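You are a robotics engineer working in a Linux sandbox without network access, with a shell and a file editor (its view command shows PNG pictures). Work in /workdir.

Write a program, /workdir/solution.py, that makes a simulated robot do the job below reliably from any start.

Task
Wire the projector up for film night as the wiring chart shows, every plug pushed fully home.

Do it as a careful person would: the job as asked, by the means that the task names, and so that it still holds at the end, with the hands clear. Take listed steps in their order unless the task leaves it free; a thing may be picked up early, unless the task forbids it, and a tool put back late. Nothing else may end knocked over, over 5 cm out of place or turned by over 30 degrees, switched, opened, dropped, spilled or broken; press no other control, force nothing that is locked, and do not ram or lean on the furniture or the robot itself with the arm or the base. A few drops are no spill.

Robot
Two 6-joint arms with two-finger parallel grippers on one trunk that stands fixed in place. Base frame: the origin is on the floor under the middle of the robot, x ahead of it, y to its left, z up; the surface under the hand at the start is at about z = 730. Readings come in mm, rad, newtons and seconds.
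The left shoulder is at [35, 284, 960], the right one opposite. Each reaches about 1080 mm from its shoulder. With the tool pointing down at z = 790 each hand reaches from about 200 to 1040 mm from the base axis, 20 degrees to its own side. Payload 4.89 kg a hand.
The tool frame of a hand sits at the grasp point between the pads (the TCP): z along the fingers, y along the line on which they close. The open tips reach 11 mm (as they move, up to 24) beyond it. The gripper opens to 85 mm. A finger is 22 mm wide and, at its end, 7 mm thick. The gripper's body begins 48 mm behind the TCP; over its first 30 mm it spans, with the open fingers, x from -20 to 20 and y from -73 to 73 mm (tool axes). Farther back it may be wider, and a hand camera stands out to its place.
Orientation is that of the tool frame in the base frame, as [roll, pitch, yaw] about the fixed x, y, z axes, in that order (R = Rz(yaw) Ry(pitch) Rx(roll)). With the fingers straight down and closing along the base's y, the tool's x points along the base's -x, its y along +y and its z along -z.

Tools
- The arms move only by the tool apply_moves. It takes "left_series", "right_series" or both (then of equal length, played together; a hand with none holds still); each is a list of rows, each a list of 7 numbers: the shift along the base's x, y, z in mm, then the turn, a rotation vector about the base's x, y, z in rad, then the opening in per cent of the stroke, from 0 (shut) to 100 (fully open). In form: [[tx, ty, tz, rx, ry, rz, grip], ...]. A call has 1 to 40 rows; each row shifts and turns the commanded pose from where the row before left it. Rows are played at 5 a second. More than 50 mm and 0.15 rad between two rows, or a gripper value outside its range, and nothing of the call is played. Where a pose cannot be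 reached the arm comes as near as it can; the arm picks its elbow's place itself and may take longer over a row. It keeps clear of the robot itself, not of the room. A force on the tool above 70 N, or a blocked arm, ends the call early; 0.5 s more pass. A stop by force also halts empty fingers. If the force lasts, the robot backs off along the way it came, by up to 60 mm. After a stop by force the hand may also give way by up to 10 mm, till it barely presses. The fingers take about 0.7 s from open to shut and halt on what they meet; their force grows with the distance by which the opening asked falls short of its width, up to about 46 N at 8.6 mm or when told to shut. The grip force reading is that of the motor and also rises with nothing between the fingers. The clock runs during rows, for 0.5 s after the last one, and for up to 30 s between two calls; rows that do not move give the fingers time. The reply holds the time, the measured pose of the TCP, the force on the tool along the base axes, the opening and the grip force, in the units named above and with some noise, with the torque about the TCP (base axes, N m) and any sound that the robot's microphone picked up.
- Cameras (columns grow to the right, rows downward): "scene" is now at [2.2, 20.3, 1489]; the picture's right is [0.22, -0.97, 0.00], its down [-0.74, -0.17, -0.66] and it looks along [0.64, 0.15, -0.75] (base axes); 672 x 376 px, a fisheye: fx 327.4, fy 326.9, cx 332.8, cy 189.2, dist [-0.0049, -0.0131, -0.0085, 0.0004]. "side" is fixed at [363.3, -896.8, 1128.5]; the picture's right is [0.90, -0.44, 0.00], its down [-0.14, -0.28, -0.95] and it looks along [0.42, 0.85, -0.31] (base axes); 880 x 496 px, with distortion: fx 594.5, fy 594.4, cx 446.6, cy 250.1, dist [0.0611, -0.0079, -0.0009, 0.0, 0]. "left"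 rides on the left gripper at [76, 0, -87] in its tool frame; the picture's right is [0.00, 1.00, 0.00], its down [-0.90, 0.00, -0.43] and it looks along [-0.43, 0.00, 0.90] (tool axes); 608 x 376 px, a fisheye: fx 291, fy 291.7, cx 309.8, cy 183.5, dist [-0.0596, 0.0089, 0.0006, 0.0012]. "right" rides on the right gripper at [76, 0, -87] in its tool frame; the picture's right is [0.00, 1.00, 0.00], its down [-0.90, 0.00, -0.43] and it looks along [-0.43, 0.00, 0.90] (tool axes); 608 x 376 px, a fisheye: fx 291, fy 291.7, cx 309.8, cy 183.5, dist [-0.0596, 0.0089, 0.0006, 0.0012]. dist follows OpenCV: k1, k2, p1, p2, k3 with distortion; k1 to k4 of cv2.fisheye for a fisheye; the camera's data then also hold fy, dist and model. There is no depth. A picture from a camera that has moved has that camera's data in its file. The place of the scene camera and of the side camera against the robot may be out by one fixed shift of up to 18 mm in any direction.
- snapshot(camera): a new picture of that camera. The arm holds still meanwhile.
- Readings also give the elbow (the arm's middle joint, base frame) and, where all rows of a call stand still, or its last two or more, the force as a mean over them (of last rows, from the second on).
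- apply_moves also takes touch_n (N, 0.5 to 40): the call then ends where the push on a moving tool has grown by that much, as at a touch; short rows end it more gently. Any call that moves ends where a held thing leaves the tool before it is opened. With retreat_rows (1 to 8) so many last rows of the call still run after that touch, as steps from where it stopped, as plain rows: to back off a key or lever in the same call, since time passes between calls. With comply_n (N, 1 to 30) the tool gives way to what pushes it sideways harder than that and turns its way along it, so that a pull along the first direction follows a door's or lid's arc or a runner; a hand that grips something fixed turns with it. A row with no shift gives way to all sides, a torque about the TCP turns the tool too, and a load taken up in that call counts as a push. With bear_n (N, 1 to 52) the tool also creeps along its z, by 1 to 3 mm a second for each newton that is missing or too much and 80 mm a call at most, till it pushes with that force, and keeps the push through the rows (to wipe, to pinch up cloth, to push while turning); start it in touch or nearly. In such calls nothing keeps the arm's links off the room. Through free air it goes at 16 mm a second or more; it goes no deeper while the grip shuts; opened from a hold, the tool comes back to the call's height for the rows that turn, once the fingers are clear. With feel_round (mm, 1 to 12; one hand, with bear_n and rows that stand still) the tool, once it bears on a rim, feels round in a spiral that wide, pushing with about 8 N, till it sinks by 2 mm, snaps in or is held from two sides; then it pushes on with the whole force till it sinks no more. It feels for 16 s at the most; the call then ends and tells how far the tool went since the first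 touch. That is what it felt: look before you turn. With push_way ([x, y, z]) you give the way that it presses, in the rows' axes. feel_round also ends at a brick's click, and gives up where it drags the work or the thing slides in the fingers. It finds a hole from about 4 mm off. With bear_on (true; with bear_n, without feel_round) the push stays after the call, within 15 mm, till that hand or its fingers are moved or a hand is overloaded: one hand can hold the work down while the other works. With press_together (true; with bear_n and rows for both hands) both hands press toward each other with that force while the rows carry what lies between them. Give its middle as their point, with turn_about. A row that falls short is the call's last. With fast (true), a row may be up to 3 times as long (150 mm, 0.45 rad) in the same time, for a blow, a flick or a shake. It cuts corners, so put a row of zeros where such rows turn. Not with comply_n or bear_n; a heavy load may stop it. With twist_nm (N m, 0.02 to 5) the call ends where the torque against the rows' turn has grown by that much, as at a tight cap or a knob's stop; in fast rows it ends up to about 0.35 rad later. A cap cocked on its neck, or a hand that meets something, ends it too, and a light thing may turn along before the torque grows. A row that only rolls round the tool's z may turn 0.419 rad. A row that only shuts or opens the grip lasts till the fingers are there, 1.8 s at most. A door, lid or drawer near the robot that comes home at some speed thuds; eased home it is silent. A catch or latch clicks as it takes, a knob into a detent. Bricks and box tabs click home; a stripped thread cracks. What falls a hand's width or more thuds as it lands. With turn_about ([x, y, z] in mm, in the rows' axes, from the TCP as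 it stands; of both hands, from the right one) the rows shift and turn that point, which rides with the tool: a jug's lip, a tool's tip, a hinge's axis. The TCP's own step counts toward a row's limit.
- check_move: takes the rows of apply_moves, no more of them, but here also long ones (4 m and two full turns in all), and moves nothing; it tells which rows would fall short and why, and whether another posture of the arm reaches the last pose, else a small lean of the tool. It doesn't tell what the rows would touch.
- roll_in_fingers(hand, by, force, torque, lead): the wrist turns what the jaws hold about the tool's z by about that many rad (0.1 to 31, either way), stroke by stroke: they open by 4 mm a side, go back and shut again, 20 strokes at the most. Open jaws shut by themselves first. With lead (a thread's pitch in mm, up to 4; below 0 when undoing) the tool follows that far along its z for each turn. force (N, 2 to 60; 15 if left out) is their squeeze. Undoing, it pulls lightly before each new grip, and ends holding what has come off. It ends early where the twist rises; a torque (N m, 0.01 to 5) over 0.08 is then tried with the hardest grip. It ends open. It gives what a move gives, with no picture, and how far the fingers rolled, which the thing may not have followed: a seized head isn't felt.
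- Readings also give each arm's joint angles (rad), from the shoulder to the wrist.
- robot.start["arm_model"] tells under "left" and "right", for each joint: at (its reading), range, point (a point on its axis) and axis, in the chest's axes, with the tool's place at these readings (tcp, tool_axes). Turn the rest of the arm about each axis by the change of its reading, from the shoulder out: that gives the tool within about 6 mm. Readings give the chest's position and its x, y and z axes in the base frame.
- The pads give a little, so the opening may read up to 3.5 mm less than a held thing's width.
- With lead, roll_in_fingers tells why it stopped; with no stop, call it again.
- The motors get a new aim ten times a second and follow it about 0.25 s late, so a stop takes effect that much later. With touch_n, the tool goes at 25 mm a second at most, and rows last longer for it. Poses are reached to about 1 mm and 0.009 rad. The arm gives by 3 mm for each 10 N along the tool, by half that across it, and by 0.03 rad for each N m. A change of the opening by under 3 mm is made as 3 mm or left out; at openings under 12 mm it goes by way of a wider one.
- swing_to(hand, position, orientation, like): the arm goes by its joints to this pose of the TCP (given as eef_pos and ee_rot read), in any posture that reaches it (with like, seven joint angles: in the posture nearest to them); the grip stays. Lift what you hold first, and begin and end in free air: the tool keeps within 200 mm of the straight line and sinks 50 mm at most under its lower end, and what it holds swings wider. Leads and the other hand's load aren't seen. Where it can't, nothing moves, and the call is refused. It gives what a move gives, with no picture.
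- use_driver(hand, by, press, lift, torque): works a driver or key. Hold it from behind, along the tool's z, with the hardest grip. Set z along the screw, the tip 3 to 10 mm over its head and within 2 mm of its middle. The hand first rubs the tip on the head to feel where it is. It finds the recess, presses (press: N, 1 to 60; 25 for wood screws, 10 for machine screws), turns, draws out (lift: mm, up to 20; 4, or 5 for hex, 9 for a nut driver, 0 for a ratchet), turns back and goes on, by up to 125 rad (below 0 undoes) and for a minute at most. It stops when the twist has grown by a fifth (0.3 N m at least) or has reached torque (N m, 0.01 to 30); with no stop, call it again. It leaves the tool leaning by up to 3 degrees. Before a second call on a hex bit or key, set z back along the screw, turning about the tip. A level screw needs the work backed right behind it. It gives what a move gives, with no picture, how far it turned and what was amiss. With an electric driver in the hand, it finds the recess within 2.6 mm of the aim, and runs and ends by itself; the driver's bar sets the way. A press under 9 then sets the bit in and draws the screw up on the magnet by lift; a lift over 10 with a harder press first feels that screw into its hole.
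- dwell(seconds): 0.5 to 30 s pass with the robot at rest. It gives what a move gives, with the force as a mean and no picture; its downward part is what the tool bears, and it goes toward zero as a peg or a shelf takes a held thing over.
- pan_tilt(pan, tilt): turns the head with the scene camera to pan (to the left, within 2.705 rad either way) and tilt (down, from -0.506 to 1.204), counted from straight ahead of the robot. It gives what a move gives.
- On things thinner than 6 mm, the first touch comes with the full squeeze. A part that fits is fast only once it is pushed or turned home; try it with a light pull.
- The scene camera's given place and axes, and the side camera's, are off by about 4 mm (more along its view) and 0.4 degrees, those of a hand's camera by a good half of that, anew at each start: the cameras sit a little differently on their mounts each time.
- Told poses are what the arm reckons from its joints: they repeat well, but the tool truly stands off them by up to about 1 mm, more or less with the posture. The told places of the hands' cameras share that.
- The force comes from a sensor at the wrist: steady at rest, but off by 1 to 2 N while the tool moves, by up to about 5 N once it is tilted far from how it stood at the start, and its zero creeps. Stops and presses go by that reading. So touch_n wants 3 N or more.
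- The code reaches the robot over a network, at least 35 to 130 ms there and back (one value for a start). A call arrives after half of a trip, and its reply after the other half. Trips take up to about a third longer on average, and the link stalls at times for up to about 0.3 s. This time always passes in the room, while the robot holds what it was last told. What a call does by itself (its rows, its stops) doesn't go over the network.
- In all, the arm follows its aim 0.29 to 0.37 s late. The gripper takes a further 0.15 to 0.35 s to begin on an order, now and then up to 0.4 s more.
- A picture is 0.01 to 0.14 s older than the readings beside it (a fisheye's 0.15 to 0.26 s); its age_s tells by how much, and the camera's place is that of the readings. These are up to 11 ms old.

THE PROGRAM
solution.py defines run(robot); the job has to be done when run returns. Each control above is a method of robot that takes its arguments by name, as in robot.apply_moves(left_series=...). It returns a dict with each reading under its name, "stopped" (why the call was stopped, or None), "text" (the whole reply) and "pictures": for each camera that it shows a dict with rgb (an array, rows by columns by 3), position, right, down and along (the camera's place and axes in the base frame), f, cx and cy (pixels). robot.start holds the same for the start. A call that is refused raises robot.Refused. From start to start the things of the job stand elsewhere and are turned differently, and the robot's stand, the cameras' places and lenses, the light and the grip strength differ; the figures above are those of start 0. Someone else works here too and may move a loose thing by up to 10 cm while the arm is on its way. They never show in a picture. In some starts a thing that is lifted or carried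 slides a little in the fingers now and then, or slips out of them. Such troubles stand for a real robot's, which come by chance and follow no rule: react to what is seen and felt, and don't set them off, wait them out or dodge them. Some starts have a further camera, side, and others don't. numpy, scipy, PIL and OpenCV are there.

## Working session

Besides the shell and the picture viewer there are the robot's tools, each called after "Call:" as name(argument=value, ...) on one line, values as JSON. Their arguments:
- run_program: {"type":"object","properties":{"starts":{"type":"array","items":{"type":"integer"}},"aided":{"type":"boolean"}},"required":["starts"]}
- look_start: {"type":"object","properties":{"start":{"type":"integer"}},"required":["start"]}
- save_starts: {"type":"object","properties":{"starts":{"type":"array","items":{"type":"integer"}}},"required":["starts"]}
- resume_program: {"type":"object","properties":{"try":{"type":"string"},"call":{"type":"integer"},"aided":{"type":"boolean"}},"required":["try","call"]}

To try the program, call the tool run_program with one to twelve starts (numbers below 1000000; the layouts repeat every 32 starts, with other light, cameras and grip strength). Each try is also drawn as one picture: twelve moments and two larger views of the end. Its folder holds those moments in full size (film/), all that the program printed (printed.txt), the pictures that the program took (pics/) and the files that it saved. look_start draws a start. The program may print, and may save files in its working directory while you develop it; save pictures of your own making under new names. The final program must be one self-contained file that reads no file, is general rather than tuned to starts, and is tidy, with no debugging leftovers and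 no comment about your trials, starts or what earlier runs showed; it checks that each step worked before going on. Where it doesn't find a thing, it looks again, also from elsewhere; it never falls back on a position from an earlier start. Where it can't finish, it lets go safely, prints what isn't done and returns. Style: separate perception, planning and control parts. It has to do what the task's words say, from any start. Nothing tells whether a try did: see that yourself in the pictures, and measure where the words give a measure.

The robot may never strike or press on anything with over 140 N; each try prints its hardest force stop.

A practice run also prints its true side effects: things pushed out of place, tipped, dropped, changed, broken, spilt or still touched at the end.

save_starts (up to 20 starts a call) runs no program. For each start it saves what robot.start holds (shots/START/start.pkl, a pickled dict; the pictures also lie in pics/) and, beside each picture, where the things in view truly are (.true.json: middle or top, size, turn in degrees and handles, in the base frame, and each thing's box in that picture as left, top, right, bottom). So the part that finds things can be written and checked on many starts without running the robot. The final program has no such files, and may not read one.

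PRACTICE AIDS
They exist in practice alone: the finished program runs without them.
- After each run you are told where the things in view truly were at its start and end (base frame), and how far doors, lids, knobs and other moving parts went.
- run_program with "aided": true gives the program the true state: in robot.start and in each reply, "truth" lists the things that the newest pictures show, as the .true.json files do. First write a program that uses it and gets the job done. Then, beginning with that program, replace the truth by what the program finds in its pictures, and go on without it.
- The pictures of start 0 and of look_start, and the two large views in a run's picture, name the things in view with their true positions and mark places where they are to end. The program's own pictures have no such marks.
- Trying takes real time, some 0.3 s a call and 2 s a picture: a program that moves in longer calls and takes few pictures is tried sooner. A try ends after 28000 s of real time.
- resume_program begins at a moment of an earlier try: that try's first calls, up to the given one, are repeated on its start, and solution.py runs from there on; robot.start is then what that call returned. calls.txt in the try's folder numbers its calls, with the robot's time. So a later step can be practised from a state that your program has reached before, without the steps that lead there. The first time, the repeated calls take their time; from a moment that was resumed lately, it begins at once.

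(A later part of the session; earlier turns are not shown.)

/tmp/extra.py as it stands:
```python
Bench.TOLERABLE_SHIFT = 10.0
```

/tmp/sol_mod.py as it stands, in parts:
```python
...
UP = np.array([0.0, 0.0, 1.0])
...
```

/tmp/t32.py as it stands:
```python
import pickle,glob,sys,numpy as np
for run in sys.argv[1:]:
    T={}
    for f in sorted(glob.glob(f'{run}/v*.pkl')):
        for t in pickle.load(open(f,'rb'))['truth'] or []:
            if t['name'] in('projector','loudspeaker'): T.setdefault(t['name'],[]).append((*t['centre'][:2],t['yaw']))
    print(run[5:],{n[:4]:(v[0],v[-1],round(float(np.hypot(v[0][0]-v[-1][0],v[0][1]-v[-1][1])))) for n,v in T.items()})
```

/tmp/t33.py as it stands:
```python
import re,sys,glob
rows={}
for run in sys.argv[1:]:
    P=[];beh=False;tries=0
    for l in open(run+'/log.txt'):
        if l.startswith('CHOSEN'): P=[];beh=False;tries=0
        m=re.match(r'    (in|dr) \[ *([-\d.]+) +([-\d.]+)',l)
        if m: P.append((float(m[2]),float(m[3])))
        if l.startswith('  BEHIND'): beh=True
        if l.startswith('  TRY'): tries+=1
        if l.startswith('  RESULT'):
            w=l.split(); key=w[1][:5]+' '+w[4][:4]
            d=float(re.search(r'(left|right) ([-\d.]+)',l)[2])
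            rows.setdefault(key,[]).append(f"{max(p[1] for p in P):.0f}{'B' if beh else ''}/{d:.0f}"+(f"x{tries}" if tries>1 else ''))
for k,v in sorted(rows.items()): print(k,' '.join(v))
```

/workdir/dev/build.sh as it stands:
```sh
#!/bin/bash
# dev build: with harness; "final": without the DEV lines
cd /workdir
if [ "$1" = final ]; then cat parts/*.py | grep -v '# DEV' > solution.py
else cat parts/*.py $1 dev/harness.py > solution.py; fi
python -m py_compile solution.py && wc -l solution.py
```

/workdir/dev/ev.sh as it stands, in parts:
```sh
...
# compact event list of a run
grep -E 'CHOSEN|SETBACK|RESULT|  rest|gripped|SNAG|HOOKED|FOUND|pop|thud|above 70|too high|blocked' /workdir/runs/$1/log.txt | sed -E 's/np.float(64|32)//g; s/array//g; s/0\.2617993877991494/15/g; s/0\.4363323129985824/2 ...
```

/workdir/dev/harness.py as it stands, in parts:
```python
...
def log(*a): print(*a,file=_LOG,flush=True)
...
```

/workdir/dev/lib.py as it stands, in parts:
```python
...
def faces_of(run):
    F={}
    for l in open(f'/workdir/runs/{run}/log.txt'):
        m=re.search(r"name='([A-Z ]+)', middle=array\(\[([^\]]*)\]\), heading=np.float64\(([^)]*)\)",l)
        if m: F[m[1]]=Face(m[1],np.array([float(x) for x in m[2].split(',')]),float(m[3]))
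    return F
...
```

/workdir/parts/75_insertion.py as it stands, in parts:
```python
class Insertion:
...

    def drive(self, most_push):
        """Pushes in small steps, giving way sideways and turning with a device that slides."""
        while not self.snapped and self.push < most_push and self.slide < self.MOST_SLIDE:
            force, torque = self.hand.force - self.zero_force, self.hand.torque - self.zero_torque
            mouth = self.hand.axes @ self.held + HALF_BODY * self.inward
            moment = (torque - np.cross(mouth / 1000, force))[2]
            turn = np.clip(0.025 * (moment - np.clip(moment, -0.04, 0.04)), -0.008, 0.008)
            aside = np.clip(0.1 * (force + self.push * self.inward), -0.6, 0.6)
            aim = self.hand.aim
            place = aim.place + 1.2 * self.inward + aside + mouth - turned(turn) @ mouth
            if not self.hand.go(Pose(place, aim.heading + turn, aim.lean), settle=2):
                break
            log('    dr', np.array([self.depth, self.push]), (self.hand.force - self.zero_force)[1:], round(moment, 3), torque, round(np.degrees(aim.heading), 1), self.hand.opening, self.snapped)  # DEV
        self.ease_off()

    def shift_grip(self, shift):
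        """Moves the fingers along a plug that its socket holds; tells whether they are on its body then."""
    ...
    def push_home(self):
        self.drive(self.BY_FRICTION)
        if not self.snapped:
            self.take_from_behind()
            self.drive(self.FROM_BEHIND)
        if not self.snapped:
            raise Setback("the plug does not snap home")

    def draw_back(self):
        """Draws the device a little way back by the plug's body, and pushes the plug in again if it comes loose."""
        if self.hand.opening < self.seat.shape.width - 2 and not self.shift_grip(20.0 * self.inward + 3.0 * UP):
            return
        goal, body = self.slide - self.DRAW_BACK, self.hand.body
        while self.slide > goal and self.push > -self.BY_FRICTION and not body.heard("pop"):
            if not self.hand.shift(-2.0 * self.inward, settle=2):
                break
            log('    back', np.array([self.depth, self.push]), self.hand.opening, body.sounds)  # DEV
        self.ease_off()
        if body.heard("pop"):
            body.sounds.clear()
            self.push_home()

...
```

Call:
run_program(starts=[32,35,36,39,40,41,42,43,44,46,47,48], aided=true)

```text
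start 32: the program ran to its end; ended at 1113 s after 592 calls; force stops 0; side effects: none; picture: runs/012_start32/film.png
truly, at the start (base frame, mm): red lead middle [774.0, 122.0, 733.0]; red plug middle [758.0, 326.0, 736.0], turned 4.0 degrees; red plug middle [786.0, -82.0, 736.0], turned -176.0 degrees; green lead middle [763.0, -32.0, 733.0]; green plug middle [721.0, 237.0, 735.0], turned 8.0 degrees; green plug middle [801.0, -301.0, 735.0], turned -172.0 degrees; black lead middle [825.0, -268.0, 733.0]; black plug middle [825.0, -23.0, 736.0], turned 0.0 degrees; black plug middle [822.0, -512.0, 736.0], turned 180.0 degrees; blue lead middle [644.0, -184.0, 733.0]; blue plug middle [645.0, 23.0, 737.0], turned -1.0 degrees; blue plug middle [639.0, -390.0, 737.0], turned 179.0 degrees
truly, at the end (base frame, mm): red lead middle [757.0, 93.0, 760.0]; red plug middle [865.0, 155.0, 782.0], turned -90.0 degrees; red plug middle [862.0, 24.0, 781.0], turned -89.0 degrees; green lead middle [738.0, 116.0, 752.0]; green plug middle [850.0, 279.0, 782.0], turned -87.0 degrees; green plug middle [865.0, -34.0, 782.0], turned -89.0 degrees; black lead middle [749.0, -274.0, 755.0]; black plug middle [864.0, -153.0, 782.0], turned -91.0 degrees; black plug middle [864.0, -396.0, 781.0], turned -91.0 degrees; blue lead middle [766.0, -350.0, 761.0]; blue plug middle [866.0, -249.0, 782.0], turned -90.0 degrees; blue plug middle [866.0, -453.0, 782.0], turned -91.0 degrees
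Done: every plug has snapped home and is seen in its socket.
13 steps

start 35: the program ran to its end; ended at 1288 s after 659 calls; force stops 0; side effects: none; picture: runs/012_start35/film.png
truly, at the start (base frame, mm): red lead middle [812.0, 61.0, 733.0]; red plug middle [811.0, 265.0, 736.0], turned 0.0 degrees; red plug middle [810.0, -144.0, 736.0], turned 180.0 degrees; green lead middle [747.0, -171.0, 733.0]; green plug middle [682.0, 92.0, 735.0], turned 12.0 degrees; green plug middle [796.0, -436.0, 735.0], turned -178.0 degrees; black lead middle [761.0, -309.0, 733.0]; black plug middle [760.0, -77.0, 736.0], turned 22.0 degrees; black plug middle [757.0, -548.0, 736.0], turned -174.0 degrees; blue lead middle [693.0, -335.0, 733.0]; blue plug middle [671.0, -130.0, 737.0], turned 6.0 degrees; blue plug middle [711.0, -541.0, 737.0], turned -174.0 degrees
truly, at the end (base frame, mm): red lead middle [747.0, 4.0, 761.0]; red plug middle [864.0, 55.0, 782.0], turned -91.0 degrees; red plug middle [840.0, -72.0, 781.0], turned -85.0 degrees; green lead middle [729.0, 29.0, 754.0]; green plug middle [853.0, 185.0, 782.0], turned -91.0 degrees; green plug middle [845.0, -130.0, 782.0], turned -88.0 degrees; black lead middle [743.0, -369.0, 751.0]; black plug middle [847.0, -249.0, 781.0], turned -90.0 degrees; black plug middle [864.0, -497.0, 782.0], turned -90.0 degrees; blue lead middle [767.0, -451.0, 761.0]; blue plug middle [866.0, -349.0, 782.0], turned -89.0 degrees; blue plug middle [866.0, -553.0, 782.0], turned -91.0 degrees
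Done: every plug has snapped home and is seen in its socket.
14 steps

start 36: the program ran to its end; ended at 1124 s after 596 calls; force stops 0; side effects: none; picture: runs/012_start36/film.png
truly, at the start (base frame, mm): red lead middle [761.0, 108.0, 733.0]; red plug middle [746.0, 312.0, 736.0], turned 4.0 degrees; red plug middle [772.0, -96.0, 736.0], turned -176.0 degrees; green lead middle [687.0, 35.0, 733.0]; green plug middle [677.0, 307.0, 735.0], turned 2.0 degrees; green plug middle [693.0, -237.0, 735.0], turned -178.0 degrees; black lead middle [743.0, -250.0, 733.0]; black plug middle [724.0, -6.0, 736.0], turned 4.0 degrees; black plug middle [758.0, -494.0, 736.0], turned -176.0 degrees; blue lead middle [647.0, -121.0, 733.0]; blue plug middle [623.0, 84.0, 737.0], turned 6.0 degrees; blue plug middle [667.0, -327.0, 737.0], turned -174.0 degrees; loudspeaker middle [935.0, 283.0, 806.0], turned -80.0 degrees
truly, at the end (base frame, mm): red lead middle [755.0, 100.0, 761.0]; red plug middle [863.0, 155.0, 782.0], turned -91.0 degrees; red plug middle [862.0, 41.0, 781.0], turned -89.0 degrees; green lead middle [726.0, 114.0, 753.0]; green plug middle [843.0, 266.0, 782.0], turned -80.0 degrees; green plug middle [864.0, -17.0, 781.0], turned -92.0 degrees; black lead middle [750.0, -268.0, 754.0]; black plug middle [860.0, -137.0, 782.0], turned -91.0 degrees; black plug middle [864.0, -397.0, 781.0], turned -90.0 degrees; blue lead middle [766.0, -351.0, 761.0]; blue plug middle [866.0, -249.0, 782.0], turned -90.0 degrees; blue plug middle [866.0, -453.0, 782.0], turned -90.0 degrees
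Done: every plug has snapped home and is seen in its socket.
12 steps

start 39: the program ran to its end; ended at 1033 s after 518 calls; force stops 0; side effects: none; picture: runs/012_start39/film.png
truly, at the start (base frame, mm): red lead middle [809.0, 6.0, 733.0]; red plug middle [819.0, 210.0, 736.0], turned -3.0 degrees; red plug middle [795.0, -198.0, 736.0], turned 177.0 degrees; green lead middle [728.0, -46.0, 733.0]; green plug middle [677.0, 217.0, 735.0], turned 6.0 degrees; green plug middle [783.0, -305.0, 735.0], turned -179.0 degrees; black lead middle [714.0, -192.0, 734.0]; black plug middle [748.0, 50.0, 736.0], turned -5.0 degrees; black plug middle [671.0, -433.0, 736.0], turned 171.0 degrees; blue lead middle [724.0, -308.0, 734.0]; blue plug middle [652.0, -119.0, 737.0], turned 33.0 degrees; blue plug middle [748.0, -512.0, 737.0], turned -176.0 degrees
truly, at the end (base frame, mm): red lead middle [745.0, 91.0, 760.0]; red plug middle [863.0, 155.0, 781.0], turned -90.0 degrees; red plug middle [838.0, 21.0, 781.0], turned -86.0 degrees; green lead middle [727.0, 113.0, 753.0]; green plug middle [846.0, 290.0, 782.0], turned -77.0 degrees; green plug middle [843.0, -37.0, 782.0], turned -87.0 degrees; black lead middle [740.0, -277.0, 755.0]; black plug middle [847.0, -157.0, 782.0], turned -88.0 degrees; black plug middle [864.0, -397.0, 782.0], turned -90.0 degrees; blue lead middle [768.0, -350.0, 756.0]; blue plug middle [866.0, -249.0, 782.0], turned -90.0 degrees; blue plug middle [866.0, -453.0, 782.0], turned -91.0 degrees
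Done: every plug has snapped home and is seen in its socket.
11 steps

start 40: the program ran to its end; ended at 931 s after 481 calls; force stops 0; side effects: none; picture: runs/012_start40/film.png
truly, at the start (base frame, mm): red lead middle [873.0, 195.0, 733.0]; red plug middle [865.0, 400.0, 736.0], turned 2.0 degrees; red plug middle [877.0, -9.0, 736.0], turned -178.0 degrees; green lead middle [789.0, -2.0, 733.0]; green plug middle [830.0, 262.0, 735.0], turned 1.0 degrees; green plug middle [766.0, -269.0, 735.0], turned -174.0 degrees; black lead middle [799.0, -78.0, 734.0]; black plug middle [790.0, 166.0, 736.0], turned 0.0 degrees; black plug middle [804.0, -322.0, 736.0], turned -178.0 degrees; blue lead middle [723.0, -234.0, 733.0]; blue plug middle [686.0, -31.0, 737.0], turned 10.0 degrees; blue plug middle [756.0, -438.0, 737.0], turned -170.0 degrees
truly, at the end (base frame, mm): red lead middle [806.0, 150.0, 756.0]; red plug middle [914.0, 205.0, 782.0], turned 88.0 degrees; red plug middle [901.0, 84.0, 781.0], turned 92.0 degrees; green lead middle [776.0, 185.0, 753.0]; green plug middle [886.0, 350.0, 782.0], turned -92.0 degrees; green plug middle [903.0, 26.0, 782.0], turned -92.0 degrees; black lead middle [792.0, -219.0, 754.0]; black plug middle [897.0, -94.0, 782.0], turned -92.0 degrees; black plug middle [913.0, -346.0, 781.0], turned -91.0 degrees; blue lead middle [816.0, -301.0, 761.0]; blue plug middle [916.0, -199.0, 782.0], turned -90.0 degrees; blue plug middle [916.0, -403.0, 782.0], turned -90.0 degrees
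Done: every plug has snapped home and is seen in its socket.
11 steps

start 41: the program ran to its end; ended at 1016 s after 524 calls; force stops 0; side effects: none; picture: runs/012_start41/film.png
truly, at the start (base frame, mm): red lead middle [776.0, 85.0, 733.0]; red plug middle [771.0, 290.0, 736.0], turned 1.0 degrees; red plug middle [777.0, -119.0, 736.0], turned -179.0 degrees; green lead middle [725.0, -60.0, 733.0]; green plug middle [746.0, 211.0, 735.0], turned -5.0 degrees; green plug middle [702.0, -331.0, 735.0], turned 175.0 degrees; black lead middle [846.0, -262.0, 733.0]; black plug middle [833.0, -18.0, 736.0], turned 3.0 degrees; black plug middle [855.0, -507.0, 736.0], turned -177.0 degrees; blue lead middle [740.0, -294.0, 733.0]; blue plug middle [741.0, -88.0, 737.0], turned -5.0 degrees; blue plug middle [749.0, -501.0, 737.0], turned -176.0 degrees; loudspeaker middle [943.0, 293.0, 806.0], turned -94.0 degrees
truly, at the end (base frame, mm): red lead middle [756.0, 98.0, 761.0]; red plug middle [864.0, 155.0, 782.0], turned -91.0 degrees; red plug middle [860.0, 28.0, 781.0], turned -92.0 degrees; green lead middle [738.0, 131.0, 753.0]; green plug middle [849.0, 299.0, 782.0], turned -94.0 degrees; green plug middle [860.0, -30.0, 782.0], turned -93.0 degrees; black lead middle [743.0, -265.0, 754.0]; black plug middle [850.0, -149.0, 782.0], turned -95.0 degrees; black plug middle [864.0, -396.0, 781.0], turned -92.0 degrees; blue lead middle [768.0, -350.0, 757.0]; blue plug middle [865.0, -249.0, 782.0], turned -90.0 degrees; blue plug middle [866.0, -453.0, 782.0], turned -91.0 degrees
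Done: every plug has snapped home and is seen in its socket.
13 steps

start 42: the program ran to its end; ended at 1062 s after 546 calls; force stops 0; side effects: none; picture: runs/012_start42/film.png
truly, at the start (base frame, mm): red lead middle [816.0, 139.0, 733.0]; red plug middle [835.0, 343.0, 736.0], turned -6.0 degrees; red plug middle [787.0, -64.0, 736.0], turned 171.0 degrees; green lead middle [765.0, 56.0, 733.0]; green plug middle [713.0, 322.0, 735.0], turned 12.0 degrees; green plug middle [761.0, -210.0, 735.0], turned 166.0 degrees; black lead middle [814.0, -290.0, 733.0]; black plug middle [835.0, -46.0, 736.0], turned -6.0 degrees; black plug middle [787.0, -533.0, 736.0], turned 174.0 degrees; blue lead middle [655.0, -256.0, 733.0]; blue plug middle [660.0, -49.0, 737.0], turned -2.0 degrees; blue plug middle [647.0, -462.0, 737.0], turned 178.0 degrees; loudspeaker middle [945.0, 280.0, 806.0], turned -86.0 degrees
truly, at the end (base frame, mm): red lead middle [758.0, 97.0, 761.0]; red plug middle [864.0, 155.0, 782.0], turned -90.0 degrees; red plug middle [864.0, 30.0, 782.0], turned -87.0 degrees; green lead middle [735.0, 119.0, 754.0]; green plug middle [852.0, 273.0, 782.0], turned -86.0 degrees; green plug middle [867.0, -28.0, 782.0], turned -90.0 degrees; black lead middle [751.0, -270.0, 754.0]; black plug middle [863.0, -148.0, 783.0], turned -90.0 degrees; black plug middle [864.0, -396.0, 781.0], turned -91.0 degrees; blue lead middle [765.0, -350.0, 761.0]; blue plug middle [866.0, -249.0, 782.0], turned -89.0 degrees; blue plug middle [865.0, -452.0, 782.0], turned -91.0 degrees
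Done: every plug has snapped home and is seen in its socket.
13 steps

start 43: the program ran to its end; ended at 1168 s after 586 calls; force stops 0; side effects: none; picture: runs/012_start43/film.png
truly, at the start (base frame, mm): red lead middle [800.0, 218.0, 733.0]; red plug middle [785.0, 423.0, 736.0], turned 4.0 degrees; red plug middle [811.0, 14.0, 736.0], turned -176.0 degrees; green lead middle [773.0, 119.0, 733.0]; green plug middle [727.0, 387.0, 735.0], turned 9.0 degrees; green plug middle [813.0, -150.0, 735.0], turned -173.0 degrees; black lead middle [801.0, -172.0, 733.0]; black plug middle [746.0, 67.0, 736.0], turned 15.0 degrees; black plug middle [836.0, -414.0, 736.0], turned -173.0 degrees; blue lead middle [658.0, -211.0, 733.0]; blue plug middle [648.0, -4.0, 737.0], turned 2.0 degrees; blue plug middle [664.0, -417.0, 737.0], turned -178.0 degrees; loudspeaker middle [918.0, 359.0, 806.0], turned -75.0 degrees
truly, at the end (base frame, mm): red lead middle [753.0, 147.0, 762.0]; red plug middle [864.0, 205.0, 782.0], turned -91.0 degrees; red plug middle [856.0, 86.0, 781.0], turned -82.0 degrees; green lead middle [741.0, 182.0, 754.0]; green plug middle [859.0, 351.0, 782.0], turned -78.0 degrees; green plug middle [860.0, 28.0, 782.0], turned -88.0 degrees; black lead middle [752.0, -223.0, 755.0]; black plug middle [864.0, -92.0, 782.0], turned -88.0 degrees; black plug middle [864.0, -347.0, 782.0], turned -90.0 degrees; blue lead middle [767.0, -301.0, 761.0]; blue plug middle [866.0, -199.0, 782.0], turned -90.0 degrees; blue plug middle [866.0, -403.0, 782.0], turned -90.0 degrees
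Done: every plug has snapped home and is seen in its socket.
13 steps

start 44: the program ran to its end; ended at 1122 s after 595 calls; force stops 0; side effects: none; picture: runs/012_start44/film.png
truly, at the start (base frame, mm): red lead middle [778.0, 177.0, 733.0]; red plug middle [746.0, 380.0, 736.0], turned 8.0 degrees; red plug middle [805.0, -26.0, 736.0], turned -173.0 degrees; green lead middle [750.0, 21.0, 733.0]; green plug middle [728.0, 291.0, 735.0], turned 5.0 degrees; green plug middle [771.0, -249.0, 735.0], turned -176.0 degrees; black lead middle [746.0, -94.0, 734.0]; black plug middle [750.0, 129.0, 740.0], turned 31.0 degrees; black plug middle [717.0, -329.0, 736.0], turned 176.0 degrees; blue lead middle [725.0, -242.0, 733.0]; blue plug middle [677.0, -41.0, 737.0], turned 12.0 degrees; blue plug middle [766.0, -444.0, 737.0], turned -171.0 degrees; loudspeaker middle [933.0, 331.0, 806.0], turned -87.0 degrees
truly, at the end (base frame, mm): red lead middle [748.0, 157.0, 764.0]; red plug middle [863.0, 205.0, 782.0], turned -90.0 degrees; red plug middle [843.0, 82.0, 781.0], turned -86.0 degrees; green lead middle [739.0, 159.0, 753.0]; green plug middle [862.0, 332.0, 782.0], turned -90.0 degrees; green plug middle [844.0, 24.0, 782.0], turned -89.0 degrees; black lead middle [740.0, -222.0, 754.0]; black plug middle [843.0, -96.0, 782.0], turned -90.0 degrees; black plug middle [864.0, -347.0, 781.0], turned -90.0 degrees; blue lead middle [765.0, -301.0, 762.0]; blue plug middle [866.0, -199.0, 782.0], turned -89.0 degrees; blue plug middle [865.0, -402.0, 782.0], turned -91.0 degrees
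Done: every plug has snapped home and is seen in its socket.
11 steps

start 46: the program ran to its end; ended at 1196 s after 649 calls; force stops 0; side effects: none; picture: runs/012_start46/film.png
truly, at the start (base frame, mm): red lead middle [783.0, 115.0, 733.0]; red plug middle [747.0, 317.0, 736.0], turned 7.0 degrees; red plug middle [815.0, -88.0, 736.0], turned -172.0 degrees; green lead middle [743.0, 87.0, 733.0]; green plug middle [703.0, 356.0, 735.0], turned 8.0 degrees; green plug middle [781.0, -182.0, 735.0], turned -172.0 degrees; black lead middle [800.0, -121.0, 733.0]; black plug middle [752.0, 119.0, 736.0], turned 13.0 degrees; black plug middle [844.0, -362.0, 736.0], turned -169.0 degrees; blue lead middle [640.0, -85.0, 733.0]; blue plug middle [644.0, 122.0, 737.0], turned -2.0 degrees; blue plug middle [632.0, -291.0, 737.0], turned 178.0 degrees
truly, at the end (base frame, mm): red lead middle [750.0, 146.0, 760.0]; red plug middle [864.0, 205.0, 782.0], turned -91.0 degrees; red plug middle [847.0, 74.0, 781.0], turned -88.0 degrees; green lead middle [734.0, 180.0, 753.0]; green plug middle [847.0, 350.0, 782.0], turned -97.0 degrees; green plug middle [849.0, 17.0, 782.0], turned -90.0 degrees; black lead middle [744.0, -224.0, 752.0]; black plug middle [848.0, -103.0, 782.0], turned -91.0 degrees; black plug middle [864.0, -347.0, 781.0], turned -91.0 degrees; blue lead middle [766.0, -300.0, 759.0]; blue plug middle [866.0, -199.0, 782.0], turned -90.0 degrees; blue plug middle [866.0, -403.0, 782.0], turned -91.0 degrees
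Done: every plug has snapped home and is seen in its socket.
12 steps

start 47: the program ran to its end; ended at 1091 s after 563 calls; force stops 0; side effects: none; picture: runs/012_start47/film.png
truly, at the start (base frame, mm): red lead middle [796.0, 55.0, 733.0]; red plug middle [771.0, 258.0, 736.0], turned 6.0 degrees; red plug middle [818.0, -149.0, 736.0], turned -173.0 degrees; green lead middle [754.0, 11.0, 733.0]; green plug middle [705.0, 279.0, 735.0], turned 11.0 degrees; green plug middle [829.0, -248.0, 735.0], turned -154.0 degrees; black lead middle [784.0, -185.0, 733.0]; black plug middle [716.0, 50.0, 736.0], turned 16.0 degrees; black plug middle [848.0, -422.0, 736.0], turned -166.0 degrees; blue lead middle [657.0, -222.0, 733.0]; blue plug middle [647.0, -16.0, 737.0], turned 2.0 degrees; blue plug middle [663.0, -429.0, 737.0], turned -178.0 degrees
truly, at the end (base frame, mm): red lead middle [746.0, 48.0, 759.0]; red plug middle [864.0, 105.0, 782.0], turned -90.0 degrees; red plug middle [838.0, -20.0, 782.0], turned -84.0 degrees; green lead middle [719.0, 66.0, 754.0]; green plug middle [830.0, 244.0, 782.0], turned -72.0 degrees; green plug middle [847.0, -77.0, 782.0], turned -84.0 degrees; black lead middle [746.0, -330.0, 753.0]; black plug middle [857.0, -197.0, 781.0], turned -85.0 degrees; black plug middle [863.0, -447.0, 781.0], turned -91.0 degrees; blue lead middle [767.0, -400.0, 761.0]; blue plug middle [866.0, -299.0, 782.0], turned -90.0 degrees; blue plug middle [866.0, -503.0, 782.0], turned -90.0 degrees
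Done: every plug has snapped home and is seen in its socket.
14 steps

start 48: the program ran to its end; ended at 1045 s after 529 calls; force stops 0; side effects: none; picture: runs/012_start48/film.png
truly, at the start (base frame, mm): red lead middle [823.0, 114.0, 733.0]; red plug middle [804.0, 318.0, 736.0], turned 5.0 degrees; red plug middle [838.0, -90.0, 736.0], turned -175.0 degrees; green lead middle [799.0, -14.0, 733.0]; green plug middle [770.0, 256.0, 735.0], turned 6.0 degrees; green plug middle [820.0, -282.0, 735.0], turned 180.0 degrees; black lead middle [772.0, -200.0, 734.0]; black plug middle [862.0, 26.0, 737.0], turned -26.0 degrees; black plug middle [709.0, -435.0, 736.0], turned 166.0 degrees; blue lead middle [676.0, -127.0, 733.0]; blue plug middle [638.0, 76.0, 737.0], turned 10.0 degrees; blue plug middle [711.0, -331.0, 737.0], turned -170.0 degrees
truly, at the end (base frame, mm): red lead middle [757.0, 144.0, 760.0]; red plug middle [865.0, 205.0, 782.0], turned -91.0 degrees; red plug middle [863.0, 80.0, 781.0], turned -88.0 degrees; green lead middle [729.0, 171.0, 754.0]; green plug middle [834.0, 340.0, 782.0], turned -82.0 degrees; green plug middle [866.0, 22.0, 782.0], turned -90.0 degrees; black lead middle [751.0, -224.0, 755.0]; black plug middle [865.0, -98.0, 782.0], turned -90.0 degrees; black plug middle [864.0, -347.0, 782.0], turned -90.0 degrees; blue lead middle [766.0, -301.0, 762.0]; blue plug middle [866.0, -199.0, 782.0], turned -90.0 degrees; blue plug middle [866.0, -403.0, 782.0], turned -90.0 degrees
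Done: every plug has snapped home and is seen in its socket.
13 steps
```

```bash
cd /workdir; cp solution.py /tmp/sol_012_dev.py; rm -rf /tmp/parts_012; cp -r parts /tmp/parts_012; for r in runs/012_*; do echo "$r: $(grep -hE 'SETBACK|SNAG|HOOKED|pop|thud|HIDDEN|above 70|blocked' $r/log.txt | sed -E 's/^#[0-9]+ t[0-9.]+ //' | cut -c1-70 | tr '\n' ';' | cut -c1-400)"; done; python /tmp/t33.py runs/012_*; python /tmp/t32.py runs/012_*; grep -c 'back \[' runs/012_*/log.txt | tr '\n' ' '
```

```text
runs/012_start32: 
runs/012_start35: 
runs/012_start36: 
runs/012_start39: 
runs/012_start40: 
runs/012_start41:   SETBACK the plug cannot be reached;  SETBACK the plug cannot be reached;
runs/012_start42: 
runs/012_start43: 
runs/012_start44: 
runs/012_start46: 
runs/012_start47: 
runs/012_start48: 
black MEDI 15/8 19/10 25B/11 18/8 14/10 14/10 17/10 21/10 23/10 23/10 14/9 23/9
black PROJ 26B/17 37B/26 13/11 17/12 16/18 19/12 14/10 16/12 16/8 34B/25 14/9 16/13
blue MEDI 14/15 15/16 27B/18 17/15 11/16 13/14 14/14 11/14 17/13 19/14 20/15 18/14
blue MODE 14/14 21/14 14/12 29B/16 12/12 16/15 16/13 16/14 20/14 22/16 37B/20 10/13
green LOUD 15/44 25B/36 12/14 12/13 14/13 10/15 15/16 27B/60 26B/40 16/47 10/17 12/16
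green PROJ 7/12 10/13 28B/44 13/12 11/13 19/15 16/15 19/15 13/16x7 20/24 14/12 10/15
red POWE 22/11 10/11 19/10 22/9 10/11 14/9 26B/14 12/10 19/10 10/12 13/12 10/13
red PROJ 15/9 15/8 15/19 15/12 9/8 17/15 12/8 13/11 15/11 14/8 12/7 14/10
012_start32 {'loud': ((916.0, 280.0, -86.0), (944.0, 283.0, -87.0), 28), 'proj': ((962.0, -64.0, -91.0), (965.0, -65.0, -89.0), 3)}
012_start35 {'proj': ((941.0, -155.0, -90.0), (945.0, -158.0, -88.0), 5), 'loud': ((934.0, 183.0, -93.0), (946.0, 183.0, -91.0), 12)}
012_start36 {'loud': ((935.0, 283.0, -80.0), (935.0, 283.0, -80.0), 0), 'proj': ((933.0, -51.0, -85.0), (962.0, -51.0, -91.0), 29)}
012_start39 {'loud': ((937.0, 312.0, -77.0), (937.0, 312.0, -77.0), 0), 'proj': ((944.0, -61.0, -88.0), (944.0, -64.0, -87.0), 3)}
012_start40 {'loud': ((979.0, 347.0, -92.0), (979.0, 347.0, -92.0), 0), 'proj': ((997.0, -9.0, -94.0), (1001.0, -9.0, -91.0), 4)}
012_start41 {'loud': ((943.0, 293.0, -94.0), (943.0, 293.0, -94.0), 0), 'proj': ((952.0, -66.0, -92.0), (957.0, -68.0, -93.0), 5)}
012_start42 {'loud': ((945.0, 280.0, -86.0), (945.0, 280.0, -86.0), 0), 'proj': ((966.0, -60.0, -90.0), (966.0, -60.0, -90.0), 0)}
012_start43 {'loud': ((918.0, 359.0, -75.0), (951.0, 371.0, -78.0), 35), 'proj': ((959.0, 0.0, -88.0), (961.0, 0.0, -88.0), 2)}
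012_start44 {'loud': ((933.0, 331.0, -87.0), (955.0, 333.0, -90.0), 22), 'proj': ((944.0, -8.0, -89.0), (945.0, -8.0, -90.0), 1)}
012_start46 {'loud': ((911.0, 342.0, -98.0), (941.0, 338.0, -97.0), 30), 'proj': ((935.0, -16.0, -91.0), (950.0, -15.0, -90.0), 15)}
012_start47 {'loud': ((919.0, 272.0, -72.0), (919.0, 272.0, -72.0), 0), 'proj': ((949.0, -99.0, -84.0), (949.0, -99.0, -84.0), 0)}
012_start48 {'loud': ((927.0, 353.0, -82.0), (927.0, 353.0, -82.0), 0), 'proj': ((966.0, -10.0, -90.0), (966.0, -10.0, -90.0), 0)}
runs/012_start32/log.txt:9 runs/012_start35/log.txt:18 runs/012_start36/log.txt:2 runs/012_start39/log.txt:9 runs/012_start40/log.txt:0 runs/012_start41/log.txt:9 runs/012_start42/log.txt:0 runs/012_start43/log.txt:0 runs/012_start44/log.txt:4 runs/012_start46/log.txt:28 runs/012_start47/log.txt:0 runs/012_start48/log.txt:0 
```

```bash
cd /workdir; c() { sed -E 's/np.float64//g; s/ +/ /g; s/False//' | cut -c1-${1:-110}; }; echo 43; awk '/CHOSEN green lead into LOUD/{f=1} f&&/TRY/{g=1} g&&!/^#/{print} g&&/RESULT/{exit}' runs/012_start43/log.txt | awk 'NR%3==0 || /BEHIND|RESULT|True/' | c; echo 46;  awk '/CHOSEN green lead into LOUD/{f=1} f&&/TRY/{g=1} g&&!/^#/{print} g&&/RESULT/{exit}' runs/012_start46/log.txt | awk 'NR%4==0 || /BEHIND|RESULT|True|back/' | c; for s in 32 35 36 39 41 44 46; do echo $s; grep -E 'back \[' runs/012_start$s/log.txt | sed -E 's/ +back//; s/\[.heard: snap.\]//; s/ +/ /g' | tr '\n' ' ' | cut -c1-330; echo; done
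```

```text
43
 in [-4.16 0.36] [0.1 0.1] 
 in [-1.18 -0.2 ] [0.4 1. ] 
 in [2.11 1.57] [1.4 2.4] 
 in [3.97 4.96] [0.6 2.5] 
 in [6.64 5.25] [-0.5 2.3] 
 dr [ 8.16 10.8 ] [-1.8 3.3] 0.051 [0.04 0.08 0.08] 15.1 10.8 
 dr [ 9.89 15.64] [-3.7 2.2] 0.052 [0.02 0.2 0.08] 15.2 10.8 
 dr [12.93 15.53] [-3.3 1.4] -0.035 [-0.17 0.28 -0.01] 15.2 10.8 
 dr [17.47 12.08] [-3. 0.6] -0.011 [-0.09 0.14 0. ] 15.2 10.8 
 dr [21.7 10.51] [-1.8 1.6] 0.017 [-0.01 0.23 0.02] 15.2 10.8 
 dr [25.03 11.05] [-2.4 -0.4] -0.008 [-0.13 0.2 0.02] 15.2 10.8 
 dr [28.13 10.18] [-2.4 0.1] -0.015 [-0.11 0.21 0.01] 15.2 10.8 
 dr [32.95 10.79] [-2.5 0.7] -0.011 [-0.13 0.26 0.02] 15.2 10.8 
 dr [35.77 10.66] [-3.1 -0.8] 0.022 [-0.04 0.19 0.01] 15.2 10.8 
 dr [39.83 10.1 ] [-1.7 0.3] -0.022 [-0.12 0.2 -0.02] 15.2 10.8 
 dr [43.2 10. ] [-2.8 -0.3] -0.014 [-0.13 0.26 0. ] 15.2 10.8 
 dr [43.8 17.81] [-2.8 1.2] 0.006 [-0.06 0.26 0.01] 15.2 10.8 
 dr [45.86 25.63] [-0.6 0.6] 0.004 [-0.04 0.49 0.11] 15.2 10.8 
 BEHIND 3.1 [-1.1 2.8 3.3]
 dr [48.39 5.71] [1.1 2.3] -0.124 [-0.03 0.15 0.03] 15.1 3.1 
 dr [49.35 11.87] [-2.2 3. ] -0.076 [-0.06 0.24 0.03] 14.8 3.6 
 dr [50.54 17.52] [-3.1 3.1] -0.027 [-0.08 0.41 0.03] 14.8 3.6 
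 dr [52.84 24.45] [-3.7 3.5] -0.142 [-0.03 0.43 0.05] 14.8 3.6 
 dr [55. 27.1] [-3. 4.7] -0.16 [-0.02 0.56 0.07] 14.4 2.9 
 dr [58.49 21.22] [-1.9 4.1] -0.117 [-0.06 0.64 0.09] 14.2 2.9 True
 BEHIND 0.0 [-1. 1.7 4.9]
 RESULT green lead into LOUDSPEAKER AUDIO left 59.8 ['heard: snap']
46
 in [-3.49 0.17] [-0.2 0.3] 
 in [ 0.77 -0.14] [-0.3 0.2] 
 in [3.28 3.48] [-1.6 0.7] 
 in [6.43 5.55] [-2.5 1.1] 
 in [10.04 8.88] [-2.9 2.8] 
 dr [12.79 15.47] [1.5 1.5] -0.027 [-0.02 0.24 -0.08] -7.0 10.7 
 dr [17.55 15.33] [1.2 0.5] 0.005 [0.11 0.26 0. ] -7.0 10.7 
 dr [24.31 9.77] [ 1.2 -0.5] 0.012 [0.08 0.21 0.01] -7.0 10.7 
 dr [28.05 11.38] [0.5 0.2] -0.006 [ 0.04 0.2 -0.01] -7.0 10.7 
 dr [33.77 10.69] [0.6 0.7] -0.002 [0.03 0.22 0.01] -7.0 10.7 
 dr [39.04 8.46] [ 1. -0.2] -0.002 [0.04 0.21 0. ] -7.0 10.7 
 dr [43.52 10.63] [ 0.9 -0.1] 0.023 [0.11 0.19 0.02] -7.0 10.7 
 dr [48.3 9.46] [ 1.1 -1.1] 0.024 [ 0.11 0.21 -0.01] -7.0 10.7 
 dr [52.71 11.02] [0.8 0.1] 0.005 [0.04 0.19 0.01] -7.0 10.7 
 dr [58.29 9.32] [ 0.7 -0.5] -0.002 [ 0.03 0.19 -0.01] -7.0 10.7 
 dr [61.35 14.52] [0.2 0.4] -0.006 [ 0.05 0.31 -0.01] -7.0 10.7 True
 back [61.29 -3.8 ] 10.7 ['heard: snap']
 back [61.48 -6.81] 10.7 ['heard: snap']
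 back [58.58 -9.04] 10.7 ['heard: snap']
 back [56.35 -8.41] 10.7 ['heard: snap']
 back [54.99 -8.12] 10.7 ['heard: snap']
 back [53.16 -9.78] 10.7 ['heard: snap']
 back [50.82 -9.03] 10.7 ['heard: snap']
 back [ 49.25 -10.37] 10.7 ['heard: snap']
 back [46.67 -8.55] 10.7 ['heard: snap']
 RESULT green lead into LOUDSPEAKER AUDIO left 46.6 ['heard: snap']
32
 [57.96 -2.77] 10.6   [57.48 -6.48] 10.6   [54.89 -6.8 ] 10.6   [53.78 -8.05] 10.6   [50.95 -7.97] 10.6   [49.26 -6.82] 10.6   [47.18 -7.54] 10.6   [44.9 -6.82] 10.6   [43.78 -8.13] 10.6  

35
 [51.3 -7.37] 10.9   [ 49.64 -10.07] 10.9   [ 47.99 -11.44] 10.9   [ 45.98 -10.85] 10.9   [ 44.17 -10.8 ] 10.9   [42.03 -9.02] 10.9   [40.37 -9.51] 10.9   [ 38.37 -10.12] 10.9   [ 36.44 -10.53] 10.9   [41.23 -4.5 ] 21.1   [40.63 -9.2 ] 21.1   [37.93 -9.59] 21.1   [ 36.63 -10.79] 21.1   [ 34.83 -10.59] 21.1   [ 32.13 -10.4 ] 21.1

36
 [49.69 -5.21] 10.1   [ 49.59 -11.62] 10.1  

39
 [26.36 -5.2 ] 20.8   [24.61 -6.72] 20.8   [23. -8.98] 20.8   [20.8 -8.49] 20.8   [19.11 -8.5 ] 20.8   [16.92 -8.21] 20.8   [15.42 -8.94] 20.8   [13.24 -8.36] 20.8   [11.72 -9.05] 20.8  

41
 [26.66 -2.22] 20.8   [25.77 -5.84] 20.8   [23.79 -6.6 ] 20.8   [21.86 -7.67] 20.8   [19.86 -7.44] 20.8   [18.73 -7.83] 20.8   [15.81 -7.26] 20.8   [14.2 -7.67] 20.8   [11.8 -7.8] 20.8  

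44
 [49.61 -2.62] 10.5   [49.55 -9.31] 10.5   [ 47.49 -10.9 ] 10.5   [ 45.24 -10.01] 10.5  

46
 [61.29 -3.8 ] 10.7   [61.48 -6.81] 10.7   [58.58 -9.04] 10.7   [56.35 -8.41] 10.7   [54.99 -8.12] 10.7   [53.16 -9.78] 10.7   [50.82 -9.03] 10.7   [ 49.25 -10.37] 10.7   [46.67 -8.55] 10.7   [39.2 -3.97] 10.7   [ 39.37 -10.42] 10.7   [ 38.39 -10.74] 10.7   [ 36.62 -12.51] 10.7   [ 34.11 -11.5 ] 10.7   [ 32.71 -12.07] 10.7   [ 3
```

```bash
cd /workdir; c() { sed -E 's/np.float64//g; s/ +/ /g; s/False//' | cut -c1-${1:-170}; }; grep -B9 -A6 -m1 'back \[' runs/012_start36/log.txt | c; echo; grep -A12 -m1 'back \[' runs/012_start44/log.txt | tail -7| c 200; echo; awk '/CHOSEN green lead into LOUD/{f=1} f&&/BEHIND/{g=1} g&&/^#/{print} g&&/RESULT/{exit}' runs/012_start43/log.txt | awk 'NR%2==0' | c 60
```

```text
#572 t1068.8 r n3 [829.8, -16.4, 803.3] h1.1 l13.8 F [-19.9, 0.9, 2.5] w 3.1 ['heard: snap']
 dr [48.44 19.9 ] [-0.1 2.9] 0.037 [ 0.11 0.56 -0.03] 1.2 3.1 True
#573 t1070.3 r n4 [827.8, -16.3, 803.2] h1.1 l14.4 F [-10.1, 1.2, 0.4] w 3.1 
#574 t1073.5 r n3 [826.0, -16.0, 803.7] h1.0 l14.2 F [0.7, 0.9, -0.2] w 19.9 
#575 t1075.6 r n7 [850.9, -17.0, 806.6] h1.1 l14.7 F [-0.3, 0.4, -0.6] w 19.9 
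#576 t1077.3 r n3 [850.8, -16.9, 806.5] h1.1 l14.7 F [-0.4, 1.3, -0.7] w 10.1 
 BEHIND 10.1 [-0.4 0.3 -0.3]
#577 snap right view 113
#578 t1078.7 r n3 [850.7, -17.0, 806.6] h1.0 l15.0 F [5.2, 1.5, -0.7] w 10.1 
 back [49.69 -5.21] 10.1 ['heard: snap']
#579 t1080.0 r n3 [850.4, -17.2, 807.1] h0.9 l15.6 F [11.6, 2.3, -0.7] w 10.1 
 back [ 49.59 -11.62] 10.1 ['heard: snap']
#580 t1081.6 r n3 [845.2, -17.0, 809.6] h0.9 l14.9 F [0.3, 0.7, 0.5] w 0.0 ['stopped in row 3 (right hand): the held thing left the tool; the commanded pose is now the me
#581 t1082.9 r n3 [845.2, -17.0, 809.7] h0.9 l14.9 F [0.4, 0.6, 0.4] w 0.0 
 RESULT green lead into PROJECTOR AUDIO right 44.2 ['heard: snap']
#582 t1084.6 r n3 [845.2, -17.0, 809.7] h0.9 l14.9 F [0.6, 0.8, -0.2] w 19.9 

 back [ 45.24 -10.01] 10.5 ['heard: snap']
#186 t332.8 l n3 [839.5, 330.2, 809.0] h2.3 l15.4 F [-0.9, 0.2, 3.3] w 0.0 ['stopped in row 3 (left hand): the held thing left the tool; the commanded pose is now the measured one']
#187 t334.1 l n3 [839.5, 330.2, 809.0] h2.3 l15.4 F [-1.2, 0.1, 3.7] w 0.0 
 RESULT green lead into LOUDSPEAKER AUDIO left 39.6 ['heard: snap']
#188 t335.9 l n3 [839.6, 330.1, 808.0] h2.3 l15.4 F [-0.6, 0.0, 1.3] w 19.9 
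#189 t341.2 l n23 [830.8, 329.5, 918.5] h2.3 l15.4 F [-0.4, -0.3, 0.6] w 19.9 {'touch_n': 6} 
#190 snap left view 40

#259 t514.1 l n3 [818.8, 334.6, 803.4] h15.2 l14.6 F [-3.1, 
#261 t516.9 l n3 [819.3, 334.9, 803.7] h14.7 l14.2 F [-7.5, 
#263 t519.7 l n3 [820.2, 335.1, 803.7] h14.7 l14.0 F [-11.8,
#265 t522.4 l n3 [821.2, 335.6, 803.7] h14.7 l13.6 F [-16.0,
#267 t525.2 l n3 [821.8, 336.2, 803.6] h14.7 l13.4 F [-20.3,
#269 t528.0 l n3 [823.4, 337.6, 804.5] h14.7 l13.2 F [-24.4,
#271 t530.7 l n3 [824.8, 339.2, 805.4] h14.3 l13.3 F [-25.0,
#273 t533.5 l n3 [828.1, 341.6, 806.6] h14.2 l13.4 F [-21.5,
#275 t538.1 l n3 [823.9, 340.7, 806.0] h13.8 l13.9 F [0.4, 0
#277 t542.3 l n3 [848.2, 347.1, 812.0] h13.8 l14.8 F [-1.1, 
```

```bash
cd /workdir; cat > /tmp/t38.py <<'E'
import re,sys
for run in sys.argv[1:]:
    on=False
    for l in open(run+'/log.txt'):
        m=re.match(r'#\d+ t[\d.]+ [lr] n\d+ \[([-\d.]+), ([-\d.]+), ([-\d.]+)\]',l)
        if m: z=float(m[3])
        if l.startswith('  TRY'): z0=z; B=[]; W=[]; Fz=[]
        if l.startswith('  BEHIND'): B.append((z,l.split()[1]))
        m=re.match(r'    dr \[ *([-\d.]+) +([-\d.]+) *\] \[ *([-\d.]+) +([-\d.]+) *\].* ([\d.]+) (True|False)',l)
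        if m:
            if B: W.append(m[5]); Fz.append(float(m[4])); z2=z
            else: z1=z
        if l.startswith('  RESULT') and B and W: print(run[9:],l.split()[1],l.split()[4],f'rise {z1-z0:.1f} then {z2-B[0][0]:.1f}',[b[1] for b in B],W[0],W[-1],'n',len(W),'Fz',max(Fz))
E
python /tmp/t38.py runs/012_* runs/011_*; grep -E '^survey|CHOSEN|close|grasp|SETBACK|rest' runs/012_start41/log.txt | grep -B3 -A4 SETBACK | sed -E "s/np.float(64|32)//g; s/array//g; s/[(),']//g; s/ +/ /g; s/([0-9])\.[0-9]* /\1 /g; s/\.[0-9]*( *)\]/]/g" | cut -c1-200; grep -B1 -A3 'TRY green' runs/012_start44/log.txt | grep -A1 TRY | grep TRY | tr '\n' ' '
```

```text
start32 black PROJECTOR rise 0.7 then -0.2 ['6.5'] 6.5 6.5 n 4 Fz 2.5
start35 green LOUDSPEAKER rise -1.2 then 0.1 ['7.0', '10.9'] 7.0 7.0 n 9 Fz 2.0
start35 black PROJECTOR rise 0.7 then -3.3 ['6.4', '21.1'] 6.4 7.0 n 15 Fz 0.8
start36 black MEDIA rise 1.0 then -0.9 ['5.9'] 5.9 5.9 n 8 Fz 2.1
start36 blue MEDIA rise 0.6 then 1.6 ['3.1'] 3.1 3.1 n 12 Fz 3.3
start36 green PROJECTOR rise 0.0 then 1.4 ['3.1', '10.1'] 3.1 3.1 n 13 Fz 3.2
start39 blue MODEM rise 1.1 then -1.4 ['6.0'] 6.0 6.4 n 10 Fz 2.8
start42 red POWER rise 1.6 then 0.0 ['5.5'] 5.5 5.5 n 9 Fz 1.7
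start43 green LOUDSPEAKER rise 1.5 then 3.2 ['3.1', '0.0'] 3.1 2.9 n 15 Fz 4.7
start44 green LOUDSPEAKER rise -0.3 then -0.2 ['6.2', '10.5'] 6.2 6.2 n 7 Fz 2.0
start46 black PROJECTOR rise 1.7 then -0.6 ['6.3', '21.6'] 6.3 6.3 n 11 Fz 1.5
start47 blue MODEM rise 0.4 then 2.9 ['3.2'] 3.2 3.6 n 16 Fz 4.2
start1 red PROJECTOR rise 0.0 then -0.1 ['5.9'] 5.9 5.9 n 3 Fz 0.5
start13 blue MODEM rise 0.1 then 3.4 ['3.1'] 3.1 3.5 n 17 Fz 5.1
start13 black PROJECTOR rise 0.3 then 0.6 ['5.9'] 5.5 3.1 n 8 Fz 2.1
start2 black PROJECTOR rise 0.6 then -2.2 ['3.3'] 3.3 3.3 n 4 Fz 0.6
start21 black MEDIA rise 0.7 then -1.3 ['6.0'] 6.0 6.0 n 8 Fz 1.5
start5 blue MODEM rise -0.6 then 5.3 ['6.0'] 6.0 3.2 n 19 Fz 6.9
survey [red [ 776 -117] -88 0 red [771 289] 92 0 green [ 701 -327] -96 0 green [746 207] 86 0 black [ 855 -506] -90 0 black [834 -16] 92 0 blue [741 -88] 84 0 blue [ 749 -499] -88 0]
CHOSEN black lead into MEDIA PLAYER VIDEO [ 855 -506] 
 close [[ 854 -504] -88 0 35] [TRUE [ 855 -507 736 ] -87 90]
 SETBACK the plug cannot be reached
survey [red [ 775 -118] -90 0 red [771 289] 90 0 green [ 701 -327 ] -94 0 green [745 206] 86 0 black [ 855 -506] -90 0 black [835 -16] 90 0 blue [741 -87] 86 0 blue [ 748 -499] -90 0]
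CHOSEN black lead into MEDIA PLAYER VIDEO [ 855 -506] 
 close [[ 856 -504] -86 0 35] [TRUE [ 855 -507 736 ] -87 90]
 SETBACK the plug cannot be reached
survey [red [ 775 -118 ] -90 0 red [770 289] 92 0 green [ 701 -327 ] -96 0 green [746 207] 86 0 black [ 854 -506] -90 0 black [834 -16] 92 0 blue [740 -87] 86 0 blue [ 749 -499 ] -88 0]
CHOSEN black lead into MEDIA PLAYER VIDEO [ 854 -506] 
 close [[ 854 -505] -88 0 36] [TRUE [ 855 -507 736 ] -87 90]
 grasp right shift 223 59 30 4.2
  TRY green left (0, 0)   TRY green left (0, 0)   TRY green left (0, 2.2)   TRY green left (0, -2.2)   TRY green left (2, 0)   TRY green left (-2, 0)   TRY green left (0, 4.4)   TRY green left (0, -4.4) 
```

```bash
cd /workdir; python - <<'E'
p='parts/75_insertion.py'; s=open(p).read()
s=s.replace('''    def drive(self, most_push):
        """Pushes in small steps, giving way sideways and turning with a device that slides."""''','''    def drive(self, most_push, yielding):
        """Pushes in small steps, giving way so much along x, y and z, and turning with a device that slides."""''')
s=s.replace("aside = np.clip(0.1 * (force + self.push * self.inward), -0.6, 0.6)","aside = np.clip((force + self.push * self.inward) * yielding, -0.6, 0.6)")
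s=s.replace("self.drive(self.BY_FRICTION)","self.drive(self.BY_FRICTION, (0.1, 0.1, 0.1))").replace("self.drive(self.FROM_BEHIND)","self.drive(self.FROM_BEHIND, (0.1, 0.1, 0.0))")
s=s.replace("self.shift_grip(20.0 * self.inward + 3.0 * UP)","self.shift_grip(20.0 * self.inward - UP)")
open(p,'w').write(s)
E
dev/build.sh /tmp/extra.py
```

```text
1910 solution.py
```

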